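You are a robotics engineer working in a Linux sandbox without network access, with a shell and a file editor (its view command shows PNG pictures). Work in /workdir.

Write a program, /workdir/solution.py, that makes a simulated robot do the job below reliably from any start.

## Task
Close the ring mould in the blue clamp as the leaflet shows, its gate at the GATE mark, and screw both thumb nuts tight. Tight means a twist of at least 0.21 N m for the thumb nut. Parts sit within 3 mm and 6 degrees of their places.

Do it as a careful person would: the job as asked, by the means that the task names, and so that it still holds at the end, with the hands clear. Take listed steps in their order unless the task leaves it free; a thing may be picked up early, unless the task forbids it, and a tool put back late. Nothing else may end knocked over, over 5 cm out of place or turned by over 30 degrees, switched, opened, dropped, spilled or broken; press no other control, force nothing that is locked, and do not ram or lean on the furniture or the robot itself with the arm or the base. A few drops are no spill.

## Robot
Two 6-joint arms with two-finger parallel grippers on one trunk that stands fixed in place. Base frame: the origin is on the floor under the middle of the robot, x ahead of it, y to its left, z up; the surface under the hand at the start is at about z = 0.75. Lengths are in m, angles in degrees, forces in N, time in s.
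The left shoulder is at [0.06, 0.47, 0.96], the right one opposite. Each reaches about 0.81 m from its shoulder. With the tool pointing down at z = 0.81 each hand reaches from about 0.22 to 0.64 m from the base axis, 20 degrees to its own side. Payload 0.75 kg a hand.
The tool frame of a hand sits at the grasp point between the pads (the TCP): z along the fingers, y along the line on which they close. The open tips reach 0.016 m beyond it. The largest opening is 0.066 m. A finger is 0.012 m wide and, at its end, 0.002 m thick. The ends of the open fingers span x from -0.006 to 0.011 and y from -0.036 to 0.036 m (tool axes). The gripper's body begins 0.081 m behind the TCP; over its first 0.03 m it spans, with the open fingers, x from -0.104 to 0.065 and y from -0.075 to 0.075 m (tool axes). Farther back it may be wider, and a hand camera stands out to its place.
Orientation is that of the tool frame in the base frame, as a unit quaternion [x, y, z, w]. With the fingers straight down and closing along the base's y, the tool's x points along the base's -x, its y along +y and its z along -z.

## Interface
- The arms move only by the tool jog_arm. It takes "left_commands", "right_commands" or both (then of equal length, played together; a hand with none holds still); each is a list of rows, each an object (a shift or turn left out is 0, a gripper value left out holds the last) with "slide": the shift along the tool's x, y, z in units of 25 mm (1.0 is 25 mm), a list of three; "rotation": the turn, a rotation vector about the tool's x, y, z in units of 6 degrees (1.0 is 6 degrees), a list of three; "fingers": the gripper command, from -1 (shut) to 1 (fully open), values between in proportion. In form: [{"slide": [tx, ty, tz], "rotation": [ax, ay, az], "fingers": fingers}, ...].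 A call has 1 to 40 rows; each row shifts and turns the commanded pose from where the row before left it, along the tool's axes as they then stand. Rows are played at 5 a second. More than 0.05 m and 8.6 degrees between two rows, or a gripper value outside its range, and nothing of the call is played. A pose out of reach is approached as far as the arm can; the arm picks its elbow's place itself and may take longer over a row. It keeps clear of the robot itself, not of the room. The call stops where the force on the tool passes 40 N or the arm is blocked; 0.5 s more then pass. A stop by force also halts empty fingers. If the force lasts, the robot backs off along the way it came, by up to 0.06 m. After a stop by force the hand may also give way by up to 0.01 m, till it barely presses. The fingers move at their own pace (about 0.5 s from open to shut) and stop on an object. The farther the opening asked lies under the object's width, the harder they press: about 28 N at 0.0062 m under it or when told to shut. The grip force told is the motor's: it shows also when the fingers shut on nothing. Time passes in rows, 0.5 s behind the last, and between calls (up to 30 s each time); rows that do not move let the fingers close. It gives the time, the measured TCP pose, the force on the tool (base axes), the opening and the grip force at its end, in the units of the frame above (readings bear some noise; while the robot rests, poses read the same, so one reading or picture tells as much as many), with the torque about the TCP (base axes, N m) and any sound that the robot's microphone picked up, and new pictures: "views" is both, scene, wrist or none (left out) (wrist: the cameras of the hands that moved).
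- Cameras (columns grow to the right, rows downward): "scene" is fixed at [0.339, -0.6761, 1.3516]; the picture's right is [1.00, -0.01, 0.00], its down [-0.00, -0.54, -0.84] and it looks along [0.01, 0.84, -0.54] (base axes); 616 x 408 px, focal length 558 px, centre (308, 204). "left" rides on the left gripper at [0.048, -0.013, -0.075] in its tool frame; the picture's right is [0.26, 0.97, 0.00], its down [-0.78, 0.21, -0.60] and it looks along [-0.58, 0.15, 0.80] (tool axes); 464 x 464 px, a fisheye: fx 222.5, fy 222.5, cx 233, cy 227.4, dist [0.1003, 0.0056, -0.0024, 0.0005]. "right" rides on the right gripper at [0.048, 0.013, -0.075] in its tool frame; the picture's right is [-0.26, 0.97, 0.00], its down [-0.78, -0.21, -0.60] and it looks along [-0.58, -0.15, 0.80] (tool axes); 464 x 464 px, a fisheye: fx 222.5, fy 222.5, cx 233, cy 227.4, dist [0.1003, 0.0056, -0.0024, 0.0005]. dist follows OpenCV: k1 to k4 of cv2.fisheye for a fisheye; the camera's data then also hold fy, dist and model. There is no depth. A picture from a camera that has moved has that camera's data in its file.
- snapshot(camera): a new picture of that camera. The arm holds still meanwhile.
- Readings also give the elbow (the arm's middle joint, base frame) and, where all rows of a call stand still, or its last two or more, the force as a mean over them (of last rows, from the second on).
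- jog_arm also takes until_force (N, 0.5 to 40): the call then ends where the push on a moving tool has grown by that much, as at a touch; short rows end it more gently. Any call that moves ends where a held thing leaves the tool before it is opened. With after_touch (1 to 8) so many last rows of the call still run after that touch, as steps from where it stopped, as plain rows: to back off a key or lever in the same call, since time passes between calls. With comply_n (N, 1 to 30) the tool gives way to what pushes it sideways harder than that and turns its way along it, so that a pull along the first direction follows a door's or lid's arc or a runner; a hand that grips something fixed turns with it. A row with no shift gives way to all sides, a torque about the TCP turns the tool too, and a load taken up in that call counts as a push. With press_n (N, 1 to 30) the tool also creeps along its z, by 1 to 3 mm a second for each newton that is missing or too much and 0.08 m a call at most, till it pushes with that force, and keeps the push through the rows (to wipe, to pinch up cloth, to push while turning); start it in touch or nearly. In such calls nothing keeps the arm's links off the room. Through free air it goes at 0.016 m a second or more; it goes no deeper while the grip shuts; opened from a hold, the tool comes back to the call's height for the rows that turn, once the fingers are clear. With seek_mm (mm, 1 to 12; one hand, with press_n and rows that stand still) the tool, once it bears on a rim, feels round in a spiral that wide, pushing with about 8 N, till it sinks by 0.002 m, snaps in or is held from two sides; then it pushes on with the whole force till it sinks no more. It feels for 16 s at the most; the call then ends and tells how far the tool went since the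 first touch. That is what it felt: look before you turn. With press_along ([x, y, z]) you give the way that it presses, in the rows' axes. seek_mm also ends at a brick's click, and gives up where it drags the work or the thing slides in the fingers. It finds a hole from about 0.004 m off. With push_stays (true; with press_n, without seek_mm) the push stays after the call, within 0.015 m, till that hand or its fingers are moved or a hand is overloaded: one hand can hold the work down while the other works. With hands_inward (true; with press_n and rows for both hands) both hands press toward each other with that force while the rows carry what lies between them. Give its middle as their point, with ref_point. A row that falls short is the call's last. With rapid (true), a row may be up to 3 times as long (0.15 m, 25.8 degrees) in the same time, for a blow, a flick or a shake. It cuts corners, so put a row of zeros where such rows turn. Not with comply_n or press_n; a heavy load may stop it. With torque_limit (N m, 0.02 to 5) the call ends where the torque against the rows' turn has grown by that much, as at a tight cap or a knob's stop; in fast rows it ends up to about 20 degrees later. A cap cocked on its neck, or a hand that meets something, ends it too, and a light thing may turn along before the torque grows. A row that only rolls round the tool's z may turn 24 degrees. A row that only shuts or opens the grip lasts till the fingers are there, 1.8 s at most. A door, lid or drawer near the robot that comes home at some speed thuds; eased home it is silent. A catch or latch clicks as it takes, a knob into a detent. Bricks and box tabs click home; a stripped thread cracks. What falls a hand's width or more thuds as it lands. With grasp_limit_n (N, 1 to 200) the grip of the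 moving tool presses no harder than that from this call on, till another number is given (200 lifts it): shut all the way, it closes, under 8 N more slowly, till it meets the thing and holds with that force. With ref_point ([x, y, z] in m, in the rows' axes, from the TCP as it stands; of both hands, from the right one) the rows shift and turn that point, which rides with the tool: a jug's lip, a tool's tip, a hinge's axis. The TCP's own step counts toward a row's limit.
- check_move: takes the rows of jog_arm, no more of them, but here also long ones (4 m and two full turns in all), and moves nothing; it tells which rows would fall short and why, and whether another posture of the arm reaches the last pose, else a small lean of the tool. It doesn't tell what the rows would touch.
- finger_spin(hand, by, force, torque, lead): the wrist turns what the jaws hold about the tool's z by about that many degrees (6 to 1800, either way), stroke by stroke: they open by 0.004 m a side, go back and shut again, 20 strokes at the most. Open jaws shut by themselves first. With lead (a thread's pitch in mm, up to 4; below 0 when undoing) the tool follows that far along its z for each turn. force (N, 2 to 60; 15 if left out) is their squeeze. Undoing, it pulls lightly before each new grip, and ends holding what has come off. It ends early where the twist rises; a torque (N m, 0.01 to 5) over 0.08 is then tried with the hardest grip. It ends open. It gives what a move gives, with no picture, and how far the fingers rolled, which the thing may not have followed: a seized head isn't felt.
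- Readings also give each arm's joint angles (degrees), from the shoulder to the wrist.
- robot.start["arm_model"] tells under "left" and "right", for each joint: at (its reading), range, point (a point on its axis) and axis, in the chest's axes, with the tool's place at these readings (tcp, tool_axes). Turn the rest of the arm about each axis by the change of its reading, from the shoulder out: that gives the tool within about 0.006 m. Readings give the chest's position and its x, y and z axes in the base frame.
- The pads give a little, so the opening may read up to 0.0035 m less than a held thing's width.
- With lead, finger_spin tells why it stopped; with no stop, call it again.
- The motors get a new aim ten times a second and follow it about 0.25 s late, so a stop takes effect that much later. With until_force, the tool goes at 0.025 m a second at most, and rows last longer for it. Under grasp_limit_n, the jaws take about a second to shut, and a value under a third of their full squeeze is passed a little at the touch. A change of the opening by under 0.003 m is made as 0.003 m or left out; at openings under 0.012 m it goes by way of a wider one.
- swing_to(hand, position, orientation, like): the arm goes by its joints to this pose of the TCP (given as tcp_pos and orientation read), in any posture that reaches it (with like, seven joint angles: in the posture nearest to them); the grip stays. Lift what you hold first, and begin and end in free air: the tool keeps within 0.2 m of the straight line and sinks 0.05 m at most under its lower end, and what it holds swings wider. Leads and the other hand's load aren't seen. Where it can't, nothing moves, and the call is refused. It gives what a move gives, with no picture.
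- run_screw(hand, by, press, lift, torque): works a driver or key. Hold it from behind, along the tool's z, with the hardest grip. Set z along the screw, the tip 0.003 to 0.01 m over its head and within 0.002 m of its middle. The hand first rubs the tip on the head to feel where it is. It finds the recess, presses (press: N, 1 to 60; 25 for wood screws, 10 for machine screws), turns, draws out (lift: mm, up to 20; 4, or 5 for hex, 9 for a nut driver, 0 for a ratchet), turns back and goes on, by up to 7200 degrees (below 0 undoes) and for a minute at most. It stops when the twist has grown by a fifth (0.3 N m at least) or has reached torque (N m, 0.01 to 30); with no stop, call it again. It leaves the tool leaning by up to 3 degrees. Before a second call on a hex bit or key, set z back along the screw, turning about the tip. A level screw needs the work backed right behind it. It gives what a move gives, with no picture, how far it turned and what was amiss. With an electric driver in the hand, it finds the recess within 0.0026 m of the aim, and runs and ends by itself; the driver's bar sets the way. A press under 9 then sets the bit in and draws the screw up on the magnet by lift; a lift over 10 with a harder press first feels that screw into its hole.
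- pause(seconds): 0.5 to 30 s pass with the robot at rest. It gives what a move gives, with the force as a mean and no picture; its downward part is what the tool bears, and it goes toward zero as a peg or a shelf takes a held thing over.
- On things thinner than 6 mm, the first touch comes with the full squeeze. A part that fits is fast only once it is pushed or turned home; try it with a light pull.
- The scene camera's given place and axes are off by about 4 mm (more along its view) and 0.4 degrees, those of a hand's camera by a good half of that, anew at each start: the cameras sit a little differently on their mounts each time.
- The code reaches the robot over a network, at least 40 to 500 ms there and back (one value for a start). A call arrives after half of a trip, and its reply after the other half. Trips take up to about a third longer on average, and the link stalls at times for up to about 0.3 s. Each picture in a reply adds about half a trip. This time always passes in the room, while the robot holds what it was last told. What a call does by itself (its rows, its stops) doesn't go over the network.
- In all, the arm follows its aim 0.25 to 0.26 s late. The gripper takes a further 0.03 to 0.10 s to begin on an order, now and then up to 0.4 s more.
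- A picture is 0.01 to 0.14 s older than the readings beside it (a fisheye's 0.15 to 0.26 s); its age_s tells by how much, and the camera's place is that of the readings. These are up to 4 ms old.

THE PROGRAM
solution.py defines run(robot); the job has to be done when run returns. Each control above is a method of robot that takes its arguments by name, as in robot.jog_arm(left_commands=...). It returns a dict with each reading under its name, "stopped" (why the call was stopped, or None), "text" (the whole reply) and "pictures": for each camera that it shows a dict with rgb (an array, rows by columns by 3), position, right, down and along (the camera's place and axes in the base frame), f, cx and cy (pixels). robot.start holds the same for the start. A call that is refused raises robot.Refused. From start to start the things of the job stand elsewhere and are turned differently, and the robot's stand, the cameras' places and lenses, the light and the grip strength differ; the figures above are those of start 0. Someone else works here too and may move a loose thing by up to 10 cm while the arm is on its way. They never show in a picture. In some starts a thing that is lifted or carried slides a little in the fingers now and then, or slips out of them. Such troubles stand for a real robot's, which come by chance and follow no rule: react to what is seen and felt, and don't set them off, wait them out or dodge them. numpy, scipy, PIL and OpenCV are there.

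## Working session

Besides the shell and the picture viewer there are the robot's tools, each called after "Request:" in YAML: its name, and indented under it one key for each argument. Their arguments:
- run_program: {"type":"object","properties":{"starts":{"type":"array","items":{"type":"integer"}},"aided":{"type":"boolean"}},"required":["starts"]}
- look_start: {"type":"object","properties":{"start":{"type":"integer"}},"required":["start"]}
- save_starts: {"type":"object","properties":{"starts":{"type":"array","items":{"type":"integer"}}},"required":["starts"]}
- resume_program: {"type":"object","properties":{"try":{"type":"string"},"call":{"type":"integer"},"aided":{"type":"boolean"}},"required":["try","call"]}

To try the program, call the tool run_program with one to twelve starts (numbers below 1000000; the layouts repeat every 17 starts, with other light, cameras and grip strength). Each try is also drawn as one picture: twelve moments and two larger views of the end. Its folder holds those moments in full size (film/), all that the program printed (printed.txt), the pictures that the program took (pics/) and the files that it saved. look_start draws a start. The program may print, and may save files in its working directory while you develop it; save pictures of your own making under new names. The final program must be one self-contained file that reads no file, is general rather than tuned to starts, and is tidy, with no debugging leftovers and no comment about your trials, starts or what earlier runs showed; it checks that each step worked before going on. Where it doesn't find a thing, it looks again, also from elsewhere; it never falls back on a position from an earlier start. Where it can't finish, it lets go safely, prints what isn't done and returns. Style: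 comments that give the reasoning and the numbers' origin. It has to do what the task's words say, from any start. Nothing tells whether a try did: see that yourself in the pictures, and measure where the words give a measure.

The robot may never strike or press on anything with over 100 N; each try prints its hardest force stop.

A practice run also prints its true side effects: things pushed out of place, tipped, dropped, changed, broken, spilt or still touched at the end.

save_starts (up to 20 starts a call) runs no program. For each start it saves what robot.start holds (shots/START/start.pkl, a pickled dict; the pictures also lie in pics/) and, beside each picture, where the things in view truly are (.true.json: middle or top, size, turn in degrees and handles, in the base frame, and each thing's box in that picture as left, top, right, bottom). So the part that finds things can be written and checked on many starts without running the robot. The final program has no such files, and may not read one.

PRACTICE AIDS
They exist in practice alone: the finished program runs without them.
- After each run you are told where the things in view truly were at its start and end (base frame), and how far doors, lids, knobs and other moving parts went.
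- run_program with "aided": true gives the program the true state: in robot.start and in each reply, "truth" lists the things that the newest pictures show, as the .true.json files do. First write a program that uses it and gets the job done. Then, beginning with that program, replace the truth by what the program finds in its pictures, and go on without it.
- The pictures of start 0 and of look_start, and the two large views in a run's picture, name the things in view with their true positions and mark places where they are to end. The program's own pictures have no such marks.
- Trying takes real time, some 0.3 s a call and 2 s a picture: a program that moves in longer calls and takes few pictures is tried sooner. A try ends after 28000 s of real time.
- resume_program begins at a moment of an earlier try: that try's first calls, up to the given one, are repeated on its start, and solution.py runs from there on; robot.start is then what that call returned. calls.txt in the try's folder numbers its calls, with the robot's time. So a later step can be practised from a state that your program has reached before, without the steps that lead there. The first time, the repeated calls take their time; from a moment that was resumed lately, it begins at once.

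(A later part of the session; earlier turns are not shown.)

```bash
cd /workdir; ls; ls dev dev/src; wc -l dev/src/*; cat dev/build.sh; cat dev/src/10_geometry.py dev/src/20_parts.py
```

```text
dev
layouts.py
pics
runs
shots
solution.py
start0
dev:
70_steps.draft
an1.py
an2.py
an3.py
an4.py
an5.py
an6.py
an7.py
an8.py
an9.py
base0.py
build.sh
cal.py
calfing.py
calpose.py
core0.py
evalplan.py
evalshow.py
evalspot.py
exp.py
exp_ik.py
exp_nut.py
exp_survey.py
fing.pkl
follow.pkl
hook.py
inhand.py
kin0.py
lg.sh
mont.py
old_arm.py
plan_view.py
poses.pkl
re.sh
rp.py
src

dev/src:
10_geometry.py
20_parts.py
30_vision.py
40_arm.py
50_plan.py
60_job.py
  175 dev/src/10_geometry.py
   87 dev/src/20_parts.py
  228 dev/src/30_vision.py
  164 dev/src/40_arm.py
  117 dev/src/50_plan.py
  382 dev/src/60_job.py
 1153 total
#!/bin/bash
# build.sh [extra files]: solution.py = src/* + extras
cd /workdir; cat dev/src/*.py > solution.py; for f in "$@"; do cat dev/$f >> solution.py; done; python3 -m py_compile solution.py && rm -rf __pycache__
"""Close the ring mould in its clamp and tighten both thumb nuts."""
import itertools
from types import SimpleNamespace

import cv2
import numpy as np
from numpy.linalg import inv, norm
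from scipy.optimize import least_squares
from scipy.spatial import ConvexHull, cKDTree
from scipy.spatial.transform import Rotation

MM = 1e-3
DEG = np.pi / 180
TABLE = 0.75
X, Y, Z = np.eye(3)


class Trouble(Exception):
    """A step did not work; the text says what was seen or felt."""


# ---------------------------------------------------------------- poses

def frame(position=(0, 0, 0), rotation=(0, 0, 0)):
    """A 4 x 4 pose from a position and a rotation vector or matrix."""
    pose = np.eye(4)
    rotation = np.asarray(rotation, float)
    pose[:3, :3] = rotation if rotation.ndim == 2 else cv2.Rodrigues(rotation)[0]
    pose[:3, 3] = position
    return pose


def turn(axis, angle):
    return frame(rotation=axis * angle)


def carry(pose, points):
    return np.asarray(points) @ pose[:3, :3].T + pose[:3, 3]


def rotvec(pose):
    return Rotation.from_matrix(pose[:3, :3]).as_rotvec()


def raised(pose, height):
    return frame(Z * height) @ pose


def yaw_of(pose):
    return np.arctan2(pose[1, 0], pose[0, 0])


def level(pose):
    """The same place and heading, without any tilt."""
    return frame(pose[:3, 3], Z * yaw_of(pose))


def tilt_of(pose):
    return np.arccos(min(pose[2, 2], 1.0))


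def apart(a, b):
    """Horizontal distance between two poses."""
    return norm((a - b)[:2, 3])


def ring(count):
    angle = (np.arange(count) + 0.5) * 2 * np.pi / count
    return np.c_[np.cos(angle), np.sin(angle), 0 * angle]


def between(a, b, step):
    count = max(2, int(norm(b - a) / step))
    return a + (np.arange(count)[:, None] + 0.5) / count * (b - a)


# ---------------------------------------------------------------- shapes
# Sizes are given in mm. edges() yields what an eye sees of a shape, as
# (points, direction along the edge, direction into the shape, is silhouette).

class Box:
    def __init__(self, length, width, z0, z1):
        self.low = np.array([-length / 2, -width / 2, z0]) * MM
        self.high = np.array([length / 2, width / 2, z1]) * MM
        self.top = z1 * MM

    def edges(self, eye, step):
        ends = self.low, self.high
        for a, i, j in itertools.product(range(3), (0, 1), (0, 1)):
            b, c = (a + 1) % 3, (a + 2) % 3
            faces = [(eye[k] - ends[e][k]) * (2 * e - 1) > 0 for k, e in ((b, i), (c, j))]
            if any(faces):
                line = np.array(ends)
                line[:, b], line[:, c] = ends[i][b], ends[j][c]
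                inward = np.zeros(3)
                inward[b], inward[c] = 1 - 2 * i, 1 - 2 * j
                yield between(*line, step), np.eye(3)[a], inward, not all(faces)

    def hides(self, eye, points, skin):
        """Which points lie behind the shape, once it is shrunk by `skin`."""
        ray = points - eye
        ray[abs(ray) < 1e-9] = 1e-9
        t = np.stack([(self.low + skin - eye) / ray, (self.high - skin - eye) / ray])
        enter, leave = t.min(0).max(1), t.max(0).min(1)
        return (enter < leave) & (enter < 1) & (leave > 0)

    def outside(self, points):
        """Distance from the footprint, below 0 within it."""
        over = abs(points[..., :2]) - self.high[:2]
        return norm(np.maximum(over, 0), axis=-1) + np.minimum(over.max(-1), 0)

    def surface(self):
        axes = [np.linspace(a, b, 2 + int((b - a) / (5 * MM))) for a, b in zip(self.low, self.high)]
        return np.array(list(itertools.product(axes[0], axes[1], axes[2][[0, -1]])))


class Rod:
    def __init__(self, diameter, z0, z1, x=0, y=0, chamfer=0):
        self.radius, self.chamfer, self.top = diameter / 2 * MM, chamfer * MM, z1 * MM
        self.ends = np.array([z0 + chamfer, z1 - chamfer]) * MM  # of the straight flank
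        self.centre = np.array([x, y, 0]) * MM

    def edges(self, eye, step):
        out = ring(max(12, int(2 * np.pi * self.radius / step)))
        eye = eye - self.centre
        near = out @ eye > self.radius
        for z, side in zip(self.ends, (-1, 1)):
            face = (eye[2] - z) * side > self.chamfer
            # On the near side of a chamfer only the edge of the end face stands out; on the far side both blur into one.
            cut = self.chamfer * face
            for arc, cut, silhouette in ((out[near], cut, not face or cut > 0), (out[~near & face], cut / 2, True)):
                yield self.centre + (self.radius - cut) * arc + (z + side * cut) * Z, np.cross(Z, arc), -arc - side * Z, silhouette
        if norm(eye[:2]) > 1.05 * self.radius:
            for side in (-1, 1):
                angle = np.arctan2(eye[1], eye[0]) + side * np.arccos(self.radius / norm(eye[:2]))
                flank = np.array([np.cos(angle), np.sin(angle), 0])
                yield self.centre + self.radius * flank + between(*np.outer(self.ends, Z), step), Z, -flank, True

    def hides(self, eye, points, skin):
        ray, eye = points - eye, eye - self.centre
        ray[abs(ray) < 1e-9] = 1e-9
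        a, b = (ray[:, :2] ** 2).sum(1), ray[:, :2] @ eye[:2]
        root = np.sqrt(np.maximum(b * b - a * (eye[:2] @ eye[:2] - (self.radius - skin) ** 2), 0))
        t = (self.ends + [skin, -skin] - eye[2])[:, None] / ray[:, 2]
        enter, leave = np.maximum((-b - root) / a, t.min(0)), np.minimum((root - b) / a, t.max(0))
        return (enter < leave) & (enter < 1) & (leave > 0)

    def outside(self, points):
        return norm((points - self.centre)[..., :2], axis=-1) - self.radius

    def surface(self):
        heights = np.linspace(*self.ends, 2 + int(np.ptp(self.ends) / (8 * MM)))
        return np.vstack([self.centre + self.radius * ring(12) + z * Z for z in heights])


class Rim:
    """The mouth of a hole in an upper face."""

    def __init__(self, diameter, z, x=0, y=0):
        self.radius, self.centre = diameter / 2 * MM, np.array([x, y, z]) * MM

    def edges(self, eye, step):
        if eye[2] > self.centre[2]:
            out = ring(max(12, int(2 * np.pi * self.radius / step)))
            yield self.centre + self.radius * out, np.cross(Z, out), out, False


class Line:
    """A straight stretch of silhouette, with a point on its solid side."""

    def __init__(self, a, b, inside):
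        self.a, self.b, self.inside = a, b, inside

    def edges(self, eye, step):
        yield between(self.a, self.b, step), self.b - self.a, self.inside - self.a, True


# ---------------------------------------------------------------- the things
# All sizes were measured on the parts, in pictures rectified with a calibrated camera.
# A part's origin is the middle of its underside; the gate end of the clamp and halves is -y.

class Part:
    def __init__(self, name, solids, lines=(), hue=None, turns=1, mark=(), pinch=0):
        self.name, self.solids, self.lines, self.hue = name, list(solids), list(lines), hue
        self.turns = turns  # how many headings look alike
        self.mark = np.array(mark, float) * MM  # spots (x, y) that stand out on its face and tell the gate end
        self.pinch = pinch * MM  # the height of the fingertips over the underside, when it is held
        self.pose = None  # in the base frame, while it is known
        self.floor = TABLE  # the height of its underside, while it rests
        self.base = None  # the part that it rests on, and goes along with
        if solids:
            self.round = isinstance(solids[0], Rod)
            self.clouds = [solid.surface() for solid in solids]
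            self.height = solids[0].top
            self.radius = norm(self.clouds[0][:, :2], axis=1).max()
            self.width = 2 * (self.radius if self.round else solids[0].high[:2].min())


ROUND = 24
STUDS = (-55, 55)
PIN_HOLES = (-14, -25), (14, -25)
CORE_HOLE = 0, 12
REST_HEIGHT = 12 * MM  # of the two bars that the plate lies on at first


def make_parts():
    def twice(*args, **more):
        return [Part(*args, **more), Part(*args, **more)]

    pegs = [Rod(6, 14, 21, i * x, j * y) for x, y in ((27.5, 29.5), (19, 40)) for i in (-1, 1) for j in (-1, 1)]
    return SimpleNamespace(
        clamp=Part("clamp", [Box(140, 110, 0, 14)] + [Rod(8, 14, 76, x) for x in STUDS] + pegs, hue="blue",
                   mark=list(itertools.product(range(-11, 12), (-50, -48.5, -47)))),
        pink=Part("pink half", [Box(48, 73, 0, 16)],
                  [Rim(8.5, 16, *hole) for hole in PIN_HOLES] + [Rim(24.3, 16, *CORE_HOLE)], "pink",
                  mark=PIN_HOLES, pinch=8),
        yellow=Part("yellow half", [Box(48, 73, 0, 16)], hue="yellow", mark=[(0, -24), (-1, -22), (1, -22)], pinch=6),
        plate=Part("pressure plate", [Box(140, 48, 0, 8)], [Rim(9.3, 8, x) for x in STUDS], "steel", 2,
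                   mark=[(x, 0) for x in STUDS], pinch=2.5),
        board=Part("fittings board", [Box(120, 130, 0, 12)], hue="wood", turns=2),
        core=Part("brass core", [Rod(18, 0, 20, chamfer=1)], hue="brass", turns=ROUND, pinch=13),
        pins=twice("locating pin", [Rod(8, 0, 20, chamfer=1)], hue="steel", turns=ROUND, pinch=13),
        spacers=twice("spacer", [Rod(20, 0, 10)], [Rim(9.4, 10)], "black", ROUND, pinch=3.5),
        nuts=twice("thumb nut", [Rod(30, 6, 16, chamfer=0.8), Rod(16, 0, 6)], [Rim(8.6, 16)], "brass", ROUND, pinch=8))


# One finger, in tool axes (mm), y counted outward from its pad; triangulated from the hand cameras.
TIP_FRONT, TIP_BACK = np.array([8.04, 0.22, 16.38]) * MM, np.array([-1.38, 0.06, 16.07]) * MM
HEEL, KNUCKLE = np.array([-24.46, 6.49, -48.22]) * MM, np.array([19.63, 24.35, -37.82]) * MM
TIP_THICKNESS = 2.43 * MM * Y
TIPS = np.array([3.3, 0, 16.2]) * MM  # midway between the ends of the two pads
FINGER = [np.array([TIP_FRONT, TIP_BACK, TIP_FRONT + TIP_THICKNESS, TIP_BACK + TIP_THICKNESS,
                    HEEL, KNUCKLE, HEEL + 19 * MM * Y, KNUCKLE - 19 * MM * Y]),
          np.array([(17.3 + 9.4 * c, y, -48.5 + 9.4 * s) for c, s, _ in ring(12) for y in (6.5, 28.3)]) * MM,
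          np.array(list(itertools.product((-24, 20), (6.5, 30), (-50, -81)))) * MM]
FINGER_PLANES = [ConvexHull(hull).equations for hull in FINGER]
BODY = np.array(list(itertools.product((-104, 65), (-75, 75), (-81, -140)))) * MM  # from the task's figures
FULL_OPENING = 66 * MM
PAD_GIVE = 1.5 * MM  # how much less than a hard thing's width the opening reads


def on_finger(points, side, opening):
    return (points + opening / 2 * Y) * [1, side, 1]


def behind_fingers(eye, points, opening):
    """Which points (in the tool) a finger hides from the eye."""
    hidden = np.zeros(len(points), bool)
    for side, planes in itertools.product((-1, 1), FINGER_PLANES):
        start, end = ((p * [1, side, 1] - opening / 2 * Y) @ planes[:, :3].T + planes[:, 3] for p in (eye, points))
        t = start / (start - end + 1e-12)
        hidden |= np.where(end < start, t, 0).max(1) < np.where(end > start, t, 1).min(1).clip(max=1)
    return hidden


def finger_edges(opening):
    """The stretches of both fingers' outline that stand out against the table."""
    stretches = ((TIP_FRONT, TIP_BACK, 0.2, 0.8), (TIP_BACK, HEEL, 0.05, 0.9),
                 (TIP_FRONT + TIP_THICKNESS, KNUCKLE, 0.05, 0.7))
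    inside = np.array([4, 8, -20]) * MM
    return Part("fingers", [], [Line(*on_finger(np.array([a + s * (b - a), a + t * (b - a), inside]), side, opening))
                                for side in (-1, 1) for a, b, s, t in stretches], "black")
```

```bash
cd /workdir; cat dev/src/30_vision.py dev/src/40_arm.py
```

```text
# ---------------------------------------------------------------- seeing

class View:
    """A picture of a hand camera; `eye` is the camera's pose, `mount` its pose in the tool."""

    def __init__(self, picture, tool, mount, opening, held=None):
        self.picture, self.tool, self.opening, self.held, self.hues = picture, tool, opening, held, {}
        self.set_mount(mount)
        # The grey table fills most of every picture and serves as the white point.
        rgb = picture["rgb"].astype(np.float32)
        soft = cv2.GaussianBlur(rgb, (0, 0), 1)
        grey = (self.free > 0) & (np.ptp(soft, axis=2) < 0.25 * soft.max(2)) & (soft.max(2) > 50)
        self.rgb = rgb / np.median(soft[grey] if grey.any() else soft[self.free > 0], axis=0)
        r, g, b = np.moveaxis(self.rgb, 2, 0)
        self.tones = np.dstack([(r + g + b) / 3, r - g, (r + g) / 2 - b])

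    def set_mount(self, mount):
        """Place the camera, and mask the fingers and the dark rim of the fisheye."""
        self.mount, self.eye = mount, self.tool @ mount
        row, column = np.indices(self.picture["rgb"].shape[:2])
        free = ((np.hypot(column - self.picture["cx"], row - self.picture["cy"]) < 255) & (row < 400)).astype(np.uint8)
        self.lens_area = free.copy()
        share = np.linspace(0, 1, 7)[:, None, None, None]
        for side, hull in itertools.product((-1, 1), FINGER):
            filled = (hull[:, None] * share + hull[None] * (1 - share)).reshape(-1, 3)
            pixels = self.project(carry(self.tool, on_finger(filled, side, self.opening)))
            cv2.fillConvexPoly(free, cv2.convexHull(np.round(pixels).astype(np.int32)), 0)
        self.free = cv2.erode(free, np.ones((5, 5), np.uint8), borderValue=0)

    def project(self, points):
        picture, p = self.picture, carry(inv(self.eye), points)
        off_axis = np.hypot(p[..., 0], p[..., 1]) + 1e-12
        angle = np.arctan2(off_axis, p[..., 2])
        scale = angle * np.polyval([*picture["dist"][::-1], 1], np.minimum(angle, 1.6) ** 2) / off_axis
        # The camera's data count from the pixels' corners, arrays from their middles.
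        return p[..., :2] * scale[..., None] * [picture["f"], picture["fy"]] + [picture["cx"] - 0.5, picture["cy"] - 0.5]

    def hue(self, name):
        """How much each pixel looks like that material, from 0 to 1."""
        if not self.hues:
            soft = cv2.GaussianBlur(self.rgb, (0, 0), 0.8)
            r, g, b = np.moveaxis(soft / (soft.sum(2, keepdims=True) + 0.1), 2, 0)
            light = soft.mean(2)
            self.hues = {"blue": ramp(b - r, 0.05, 0.15),
                         "pink": ramp(r - g, 0.05, 0.11) * ramp(b - g, -0.05, -0.01),
                         "yellow": ramp(g - b, 0.12, 0.2),
                         "brass": ramp(g - b, 0.06, 0.12),
                         "wood": ramp(g - b, 0.03, 0.07) * ramp(r - b, 0.04, 0.1),
                         "steel": ramp(np.ptp([r, g, b], axis=0), 0.14, 0.07) * ramp(light, 0.3, 0.5),
                         "black": ramp(light, 0.95, 0.55)}
        return self.hues[name]


def ramp(value, none, full):
    return np.clip((value - none) / (full - none), 0, 1)


def sample(image, pixels, mode=cv2.INTER_LINEAR):
    flat = pixels.ndim == 2
    pixels = (pixels[None] if flat else pixels).astype(np.float32)
    values = cv2.remap(image, pixels[..., 0], pixels[..., 1], mode)
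    return values[0] if flat else values


def outline(view, part, pose, others):
    """Points on the part's visible edges: in space, in the picture, and their outward normals there."""
    eye = carry(inv(pose), view.eye[:3, 3])
    step = 2.5 * norm(eye) / view.picture["f"]
    edges = [edge for shape in part.solids[:1] + part.lines for edge in shape.edges(eye, step)]
    local, along, inward = (np.vstack([np.broadcast_to(e[k], e[0].shape) for e in edges]) for k in range(3))
    number = np.concatenate([np.full(len(e[0]), i) for i, e in enumerate(edges)])
    silhouette = np.array([e[3] for e in edges])[number]
    points = carry(pose, local)
    pixels = view.project(points)
    free = view.lens_area if part is view.held or not part.solids else view.free
    seen = sample(free, pixels, cv2.INTER_NEAREST) > 0
    if part is view.held:
        seen &= ~behind_fingers(view.mount[:3, 3], carry(inv(view.tool), points), view.opening)
    share = seen[silhouette].mean()
    # A thing doesn't hide its own edges, nor what rests on it where the two poses are a little off.
    for other, its_pose, skin in [(part, pose, 0.2 * MM)] + [(o, o.pose, 1.2 * MM) for o in others if o is not part]:
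        if apart(its_pose, pose) < 0.2:
            back = inv(its_pose)
            for solid in other.solids:
                seen &= ~solid.hides(carry(back, view.eye[:3, 3]), carry(back, points), skin)
    normals = (view.project(carry(pose, local + along * 1e-4)) - pixels) @ [[0, 1], [-1, 0]]
    normals /= norm(normals, axis=1, keepdims=True) + 1e-12
    normals[((view.project(carry(pose, local + inward * 1e-4)) - pixels) * normals).sum(1) > 0] *= -1
    o = SimpleNamespace(points=points[seen], pixels=pixels[seen], normals=normals[seen], free=free,
                        silhouette=silhouette[seen], share=share, sharp=np.ones(seen.sum(), bool))
    # Two parallel edges less than 3 px apart blur into one, which lies at neither.
    i, j = cKDTree(o.pixels).query_pairs(4, output_type="ndarray").T
    merged = ((number[seen][i] != number[seen][j]) & (o.silhouette[i] | o.silhouette[j])
              & (abs((o.normals[i] * o.normals[j]).sum(1)) > 0.7)
              & (abs(((o.pixels[i] - o.pixels[j]) * o.normals[i]).sum(1)) < 3)
              & (norm(o.points[i] - o.points[j], axis=1) > 2 * step))
    o.sharp[i[merged]] = o.sharp[j[merged]] = False
    return o


def find_edges(view, o, reach, hue):
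    """All edges within `reach` px along each outline point's normal: their offsets, and a merit of 0 to 1."""
    offsets = np.arange(-reach - 1.5, reach + 1.51, 0.5)
    pixels = o.pixels[:, None] + o.normals[:, None] * offsets[:, None]
    along = (o.normals @ [[0, 1], [-1, 0]])[:, None]
    profile = sum(sample(view.tones, pixels + k * along, cv2.INTER_CUBIC) for k in (-1, 0, 1)) / 3
    contrast = norm(profile[:, 4:] - profile[:, :-4], axis=2)
    before, here, after = contrast[:, :-2], contrast[:, 1:-1], contrast[:, 2:]
    peak = (here >= before) & (here > after) & (sample(o.free, pixels[:, 3:-3], cv2.INTER_NEAREST) > 0)
    shift = np.clip(0.25 * (before - after) / np.minimum(before - 2 * here + after, -1e-6), -0.25, 0.25)
    merit = peak * ramp(here, 0.04, 0.2)  # grain alone makes contrasts of up to 0.04
    if hue not in ("steel", "brass"):  # bare metal mirrors what is around it; other colours end at the silhouette
        inside, outside = (sample(view.hue(hue), pixels[:, 3:-3] + k * o.normals[:, None]) for k in (-2, 2.5))
        merit *= np.where(o.silhouette[:, None], 0.08 + 0.92 * ramp(inside - outside, 0, 0.6), 1)
    return offsets[3:-3] + shift, merit


def moved(pose, pivot, change):
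    """`pose` after a shift and turn given in the axes of `pivot`, about its origin."""
    return pivot @ frame(change[:3], change[3:]) @ inv(pivot) @ pose


def slopes(view, o, pivot):
    """How far each outline point moves along its normal (px) for each of the six changes."""
    shift = np.stack([((view.project(o.points + axis * 1e-5) - o.pixels) * o.normals).sum(1) / 1e-5
                      for axis in pivot[:3, :3].T], 1)
    return np.c_[shift, np.cross(carry(inv(pivot), o.points), shift)]


def fit(sights, pose, pivot, doubt, others, reaches):
    """Fit a part's edges to pictures; `sights` are (view, part) pairs that share the pose.

    `doubt` holds the prior's standard deviations (3 in mm, 3 in degrees) in the axes of `pivot`.
    Edges are sought within each of `reaches` (px) in turn. The result has the pose, its
    information matrix, the `share` of the silhouette that is in the picture, the part of that which
    has an edge within a pixel (`match`), and a `score` over all edges to rank fits by.
    """
    change = np.zeros(6)
    prior = np.diag(1 / (np.array(doubt) * np.repeat([MM, DEG], 3)) ** 2)
    for reach in reaches:
        outlines = [(view, part, outline(view, part, moved(pose, pivot, change), others)) for view, part in sights]
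        if min(len(o.points) for _, _, o in outlines) < 6:
            return SimpleNamespace(pose=pose, share=0, match=0, score=0)
        slope, offset, merit, silhouette, sharp = map(np.concatenate, zip(*[
            (slopes(view, o, pivot), *find_edges(view, o, reach, part.hue), o.silhouette, o.sharp)
            for view, part, o in outlines]))
        step = np.zeros(6)
        for scale in reach * np.array([1, 0.7, 0.5, 0.5, 0.35, 0.35]):  # stray edges lose their say by degrees
            miss = offset - (slope @ step)[:, None]
            trust = merit / (1 + (miss / scale) ** 2) ** 2 * (silhouette | (reach < 4))[:, None]
            # An edge is good to half a pixel, two that have merged to a pixel and a half.
            trust /= np.maximum(trust.sum(1, keepdims=True), 1) * np.where(sharp, 0.5, 1.5)[:, None] ** 2
            information = slope.T @ (slope * trust.sum(1)[:, None])
            step = np.linalg.solve(information + prior, slope.T @ (trust * offset).sum(1) - prior @ change)
        change = change + step
    close = ((merit > 0.05) & (abs(miss) < np.where(sharp, 1, 2)[:, None])).any(1)
    return SimpleNamespace(pose=moved(pose, pivot, change), change=change, information=information,
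                           share=outlines[0][2].share, match=(close & silhouette).sum() / max(silhouette.sum(), 1),
                           score=(np.sqrt(merit) / (1 + (miss / 0.7) ** 2)).max(1).mean())


def best_fit(view, part, guesses, doubt, others, pivot=None):
    """The best of a wide and a narrow fit from each guess: the wide one may slip onto a stronger edge nearby."""
    return max((fit([(view, part)], pose, pose if pivot is None else pivot, doubt, others, reaches)
                for pose in guesses for reaches in ((3, 2, 2) if part.round else (7, 5, 4, 3, 2, 2), (2, 2))),
               key=lambda found: found.score)


def edge_field(image, faint):
    """Edge directions as doubled angles (complex), of length 1 where the contrast is well over `faint`."""
    slope = cv2.Sobel(image, cv2.CV_32F, 1, 0) / 8 + 1j * cv2.Sobel(image, cv2.CV_32F, 0, 1) / 8
    return (slope ** 2).sum(2) / ((abs(slope) ** 2).sum(2) + faint ** 2)


def search(view, part, floor, centre, radius, yaw=None, count=3):
    """The likeliest poses of an upright part whose underside is at height `floor`, best first.

    The picture is mapped onto the plane of the part's upper face. There the face has its true
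    size and form, and is found by correlation with its outline and its colour.
    """
    cell = 1 * MM if part.round else 2 * MM
    def grid(half):
        steps = np.arange(-int(half / cell), int(half / cell) + 1) * cell
        return np.dstack([*np.meshgrid(steps, steps), np.zeros((len(steps),) * 2)])

    def correlate(image, kernel):
        return cv2.filter2D(image.astype(np.float32), -1, kernel.astype(np.float32), borderType=cv2.BORDER_CONSTANT)

    plane = grid(radius + part.radius + 4 * cell)
    pixels = view.project(plane + [centre[0], centre[1], floor + part.height])
    seen = sample(view.free, pixels, cv2.INTER_NEAREST)
    field = edge_field(sample(view.tones, pixels), 0.03) * cv2.erode(seen, np.ones((3, 3), np.uint8))
    colour = sample(view.hue(part.hue), pixels) * seen
    yaws = [yaw or 0] if part.round else np.arange(0, 180, 3) * DEG if yaw is None else yaw + np.arange(-8, 9, 2) * DEG
    scores = []
    for angle in yaws:
        distance = part.solids[0].outside(carry(turn(Z, -angle), grid(part.radius + 3 * cell)))
        rows, columns = np.gradient(distance, cell)
        border = np.exp(-0.5 * (distance / (0.8 * cell)) ** 2)
        border, face = border / border.sum(), (distance < 0) / (distance < 0).sum()
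        normal = (columns + 1j * rows) ** 2 * border
        edges = correlate(field.real, normal.real) + correlate(field.imag, normal.imag)
        scores.append(edges / np.maximum(correlate(seen, border), 0.6)
                      * correlate(colour, face) / np.maximum(correlate(seen, face), 0.5))
    best, heading = np.max(scores, 0) * (norm(plane, axis=2) <= radius), np.argmax(scores, 0)
    found = []
    for _ in range(count):
        at = np.unravel_index(best.argmax(), best.shape)
        found.append((best[at], frame(plane[at] + [centre[0], centre[1], floor], Z * yaws[heading[at]])))
        best[norm(plane - plane[at], axis=2) < max(part.radius / 3, 5 * MM)] = 0
    return found


def read_mark(view, part, pose):
    """The pose with the part's mark at the right end, and whether the mark is plain to see."""
    def light(spots, pose):
        pixels = view.project(carry(pose, np.c_[spots, np.full(len(spots), part.height)]))
        seen = sample(view.free, pixels, cv2.INTER_NEAREST) > 0
        return np.log(sample(view.tones, pixels)[seen, 0] + 0.05) if seen.mean() > 0.6 else np.array([np.nan])

    if not len(part.mark):
        return pose, True
    face = np.median(light(part.solids[0].surface()[:, :2] * 0.9, pose))
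    other = pose @ turn(Z, np.pi)
    here, there = (abs(light(part.mark, way).mean() - face) for way in (pose, other))
    return pose if here >= there else other, (abs(here - there) if part.turns == 1 else here) > 0.15


# ---------------------------------------------------------------- the arms
# Joints: waist, shoulder, elbow, forearm roll, wrist pitch, wrist roll; all 0 with the arm stretched upward.

JOINT_AXES = Z, Y, Y, Z, Y, Z
# The arm model's ranges with a reserve; the elbow also keeps off its straight position.
LOWEST = np.array([-160, -60, 14, -120, 15, -165]) * DEG
HIGHEST = np.array([160, 79, 150, 120, 120, 165]) * DEG
# How far a motor's aim leads its joint while that slides, from the lag in either direction.
FRICTION = np.array([0.2, 0.75, 0.38, 0.02, 0.04, 0.1]) * DEG
STIFFNESS = np.array([80, 80, 80, 20, 20, 5.0])  # N m per radian, from lag against force reading


class Arm:
    """One arm. Poses are those of the true tool: the readings, corrected by an offset for each joint."""

    def __init__(self, robot, side):
        self.robot, self.side = robot, side
        model = robot.start["arm_model"][side]
        point = np.array(model["point"])
        self.shoulder = point[1] + robot.start["chest position"]
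        self.links = norm(point[3] - point[1]), norm(point[5] - point[3]), norm(model["tcp"] - point[5])
        self.offset, self.calibrated = np.zeros(6), False
        self.bias = np.zeros(6)  # the lead of the aims that a load takes up
        self.held = self.grip = None  # the part in the fingers, and its pose in the tool
        self.read(robot.start)
        self.aim = self.joints.copy()
        picture = robot.start["pictures"][side]
        axes = Rotation.from_matrix(np.c_[picture["right"], picture["down"], picture["along"]]).as_matrix()
        self.mount = inv(self.tool) @ frame(picture["position"], axes)

    def forward(self, joints, jacobian=False):
        pose, axes, origins = frame(self.shoulder), [], []
        upper, lower, hand = self.links
        for angle, axis, length in zip(joints, JOINT_AXES, (0, upper, lower, 0, hand, 0)):
            axes.append(pose[:3, :3] @ axis)
            origins.append(pose[:3, 3])
            pose = pose @ turn(axis, angle) @ frame(Z * length)
        return np.cross(axes, pose[:3, 3] - np.array(origins)).T if jacobian else pose

    def inverse(self, pose):
        """Joint angles with the elbow up; the elbow is straight where the pose is out of reach."""
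        upper, lower, hand = self.links
        wrist = pose[:3, 3] - hand * pose[:3, 2] - self.shoulder
        waist = np.arctan2(wrist[1], wrist[0])
        elbow = np.arccos(np.clip((wrist @ wrist - upper ** 2 - lower ** 2) / (2 * upper * lower), -1, 1))
        shoulder = np.arccos(wrist[2] / norm(wrist)) - np.arctan2(lower * np.sin(elbow), upper + lower * np.cos(elbow))
        r = turn(Y, -shoulder - elbow) @ turn(Z, -waist) @ pose
        return np.array([waist, shoulder, elbow, np.arctan2(r[1, 2], r[0, 2]),
                         np.arccos(np.clip(r[2, 2], -1, 1)), np.arctan2(r[2, 1], -r[2, 0])])

    def joints_for(self, tool):
        return self.inverse(tool) - self.offset

    def reserve(self, tool):
        """The least angle that any joint has left to its limit at this pose."""
        joints = self.joints_for(tool)
        return np.minimum(joints - LOWEST, HIGHEST - joints).min()

    def read(self, reply):
        self.reply = reply
        self.opening = reply[self.side + "_opening"]
        self.joints = self.inverse(frame(reply[self.side + "_tcp_pos"],
                                         Rotation.from_quat(reply[self.side + "_orientation"]).as_matrix()))
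        self.tool = self.forward(self.joints + self.offset)
        if self.held:
            self.held.pose = self.tool @ self.grip

    def jog(self, rows, **options):
        self.read(self.robot.jog_arm(**{self.side + "_commands": rows}, **options))
        stopped = self.reply["stopped"]
        if stopped or "out of reach" in self.reply["text"]:
            self.aim = self.joints.copy()  # the robot has dropped the pose it was told
        if self.held and self.opening < self.held.width - 5 * MM:
            part, self.held = self.held, None
            raise Trouble(f"the {part.name} has left the fingers")
        if stopped:
            raise Trouble(f"the {self.side} arm was stopped: {stopped}")

    def play(self, aims):
        """Send the motors through these aims, a row for each unless that is over a row's limits."""
        rows, last = [], self.aim
        for aim in aims:
            step = inv(self.forward(last)) @ self.forward(aim)
            count = int(max(norm(step[:3, 3]) / 0.04, norm(rotvec(step)) / (7.5 * DEG))) + 1
            poses = [self.forward(joints) for joints in np.linspace(last, aim, count + 1)]
            for a, b in zip(poses, poses[1:]):
                step = inv(a) @ b
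                rows.append({"slide": (step[:3, 3] / 0.025).tolist(), "rotation": (rotvec(step) / (6 * DEG)).tolist()})
            last = aim
        self.aim = last
        for first in range(0, len(rows), 40):
            self.jog(rows[first:first + 40])

    def follow(self, path, force=None):
        """Lead the joints along `path`, each aim ahead by its friction; `force` is to act on the work.

        In free air (no force given) any lag beyond the friction is put down to the load.
        """
        start = self.joints
        push = 0 if force is None else self.forward(start, True).T @ force / STIFFNESS
        leads = np.clip(5 * np.diff([start, *path], axis=0), -FRICTION, FRICTION)
        aims = list(path + leads + self.bias + push)
        if len(aims) == 1:
            # The robot passes over changes of under 1.5 mm, so a small one goes by way of
            # a detour that stays within the shoulder's friction and moves nothing.
            aims.insert(0, aims[0] - np.eye(6)[1] * np.copysign(0.5 * DEG, leads[0, 1]))
        self.play(aims)
        if force is None:
            # Each move ends with a scatter of some 0.2 degrees, so short ones only count in part.
            travel, lag = self.joints - start, self.aim - self.joints - self.bias
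            friction = np.clip(lag + 5 * travel * (travel * leads[-1] > 0), -FRICTION, FRICTION)
            self.bias += (0.35 + 0.5 * ramp(abs(travel).max(), 0, 15 * DEG)) * (lag - friction)

    def swing(self, tool):
        """Go by the joints, starting and ending gently."""
        goal = self.joints_for(tool)
        length = max(norm((tool - self.tool)[:3, 3]) / 0.025, abs(goal - self.joints).max() / (5 * DEG))
        share = (1 - np.cos(np.linspace(0, np.pi, int(length) + 3)[1:, None])) / 2
        self.follow(self.joints + share * (goal - self.joints))

    def line(self, tool, step=8 * MM, force=None):
        """Go straight to a pose whose orientation is about the present one."""
        if norm(rotvec(tool @ inv(self.tool))) > 12 * DEG or self.reserve(tool) < -2 * DEG:
            raise Trouble(f"the {self.side} arm can't go straight to where it is needed")
        shift = (self.tool - tool)[:3, 3]
        left = np.linspace(1, 0, int(norm(shift) / step) + 2)[1:]
        self.follow([self.joints_for(frame(share * shift) @ tool) for share in left], force)

    def steer(self, tool, force=None):
        """Go to a pose nearby, leaning the hand about its load to take up the last 1.5 mm.

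        The wrist has next to no friction and does that better than the arm's joints can.
        """
        wrist, pivot = -Z * self.links[2], carry(tool, self.point())
        gap = (carry(self.tool, wrist) - carry(tool, wrist)) * [1, 1, 0]
        gap *= min(1, 1.5 * MM / (norm(gap) + 1e-9)) * (norm(gap) < 4 * MM)
        lever = carry(tool, wrist) - pivot
        self.line(frame(pivot, np.cross(lever, gap) / (lever @ lever)) @ frame(-pivot) @ tool, force=force)

    def point(self):
        """What is being aimed, in the tool: the held part's underside, or the fingertips."""
        return self.grip[:3, 3] if self.held else TIPS

    def settle(self, tool, across=0.8 * MM, height=1 * MM):
        """Correct the pose until it is right within these bounds; tell whether it is."""
        for _ in range(8):
            error = carry(tool, self.point()) - carry(self.tool, self.point())
            if norm(error[:2]) < across and abs(error[2]) < height and norm(rotvec(tool @ inv(self.tool))) < 1 * DEG:
                return True
            self.steer(tool)
        return False

    def relax(self):
        """Take all push off the work."""
        self.play([self.joints + self.bias])

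    def fingers(self, opening):
        self.jog([{"fingers": float(np.clip(2 * opening / FULL_OPENING - 1, -1, 1))}, {}])

    def look(self):
        self.jog([{}], views="wrist")
        return View(self.reply["pictures"][self.side], self.tool, self.mount, self.opening, self.held)
```

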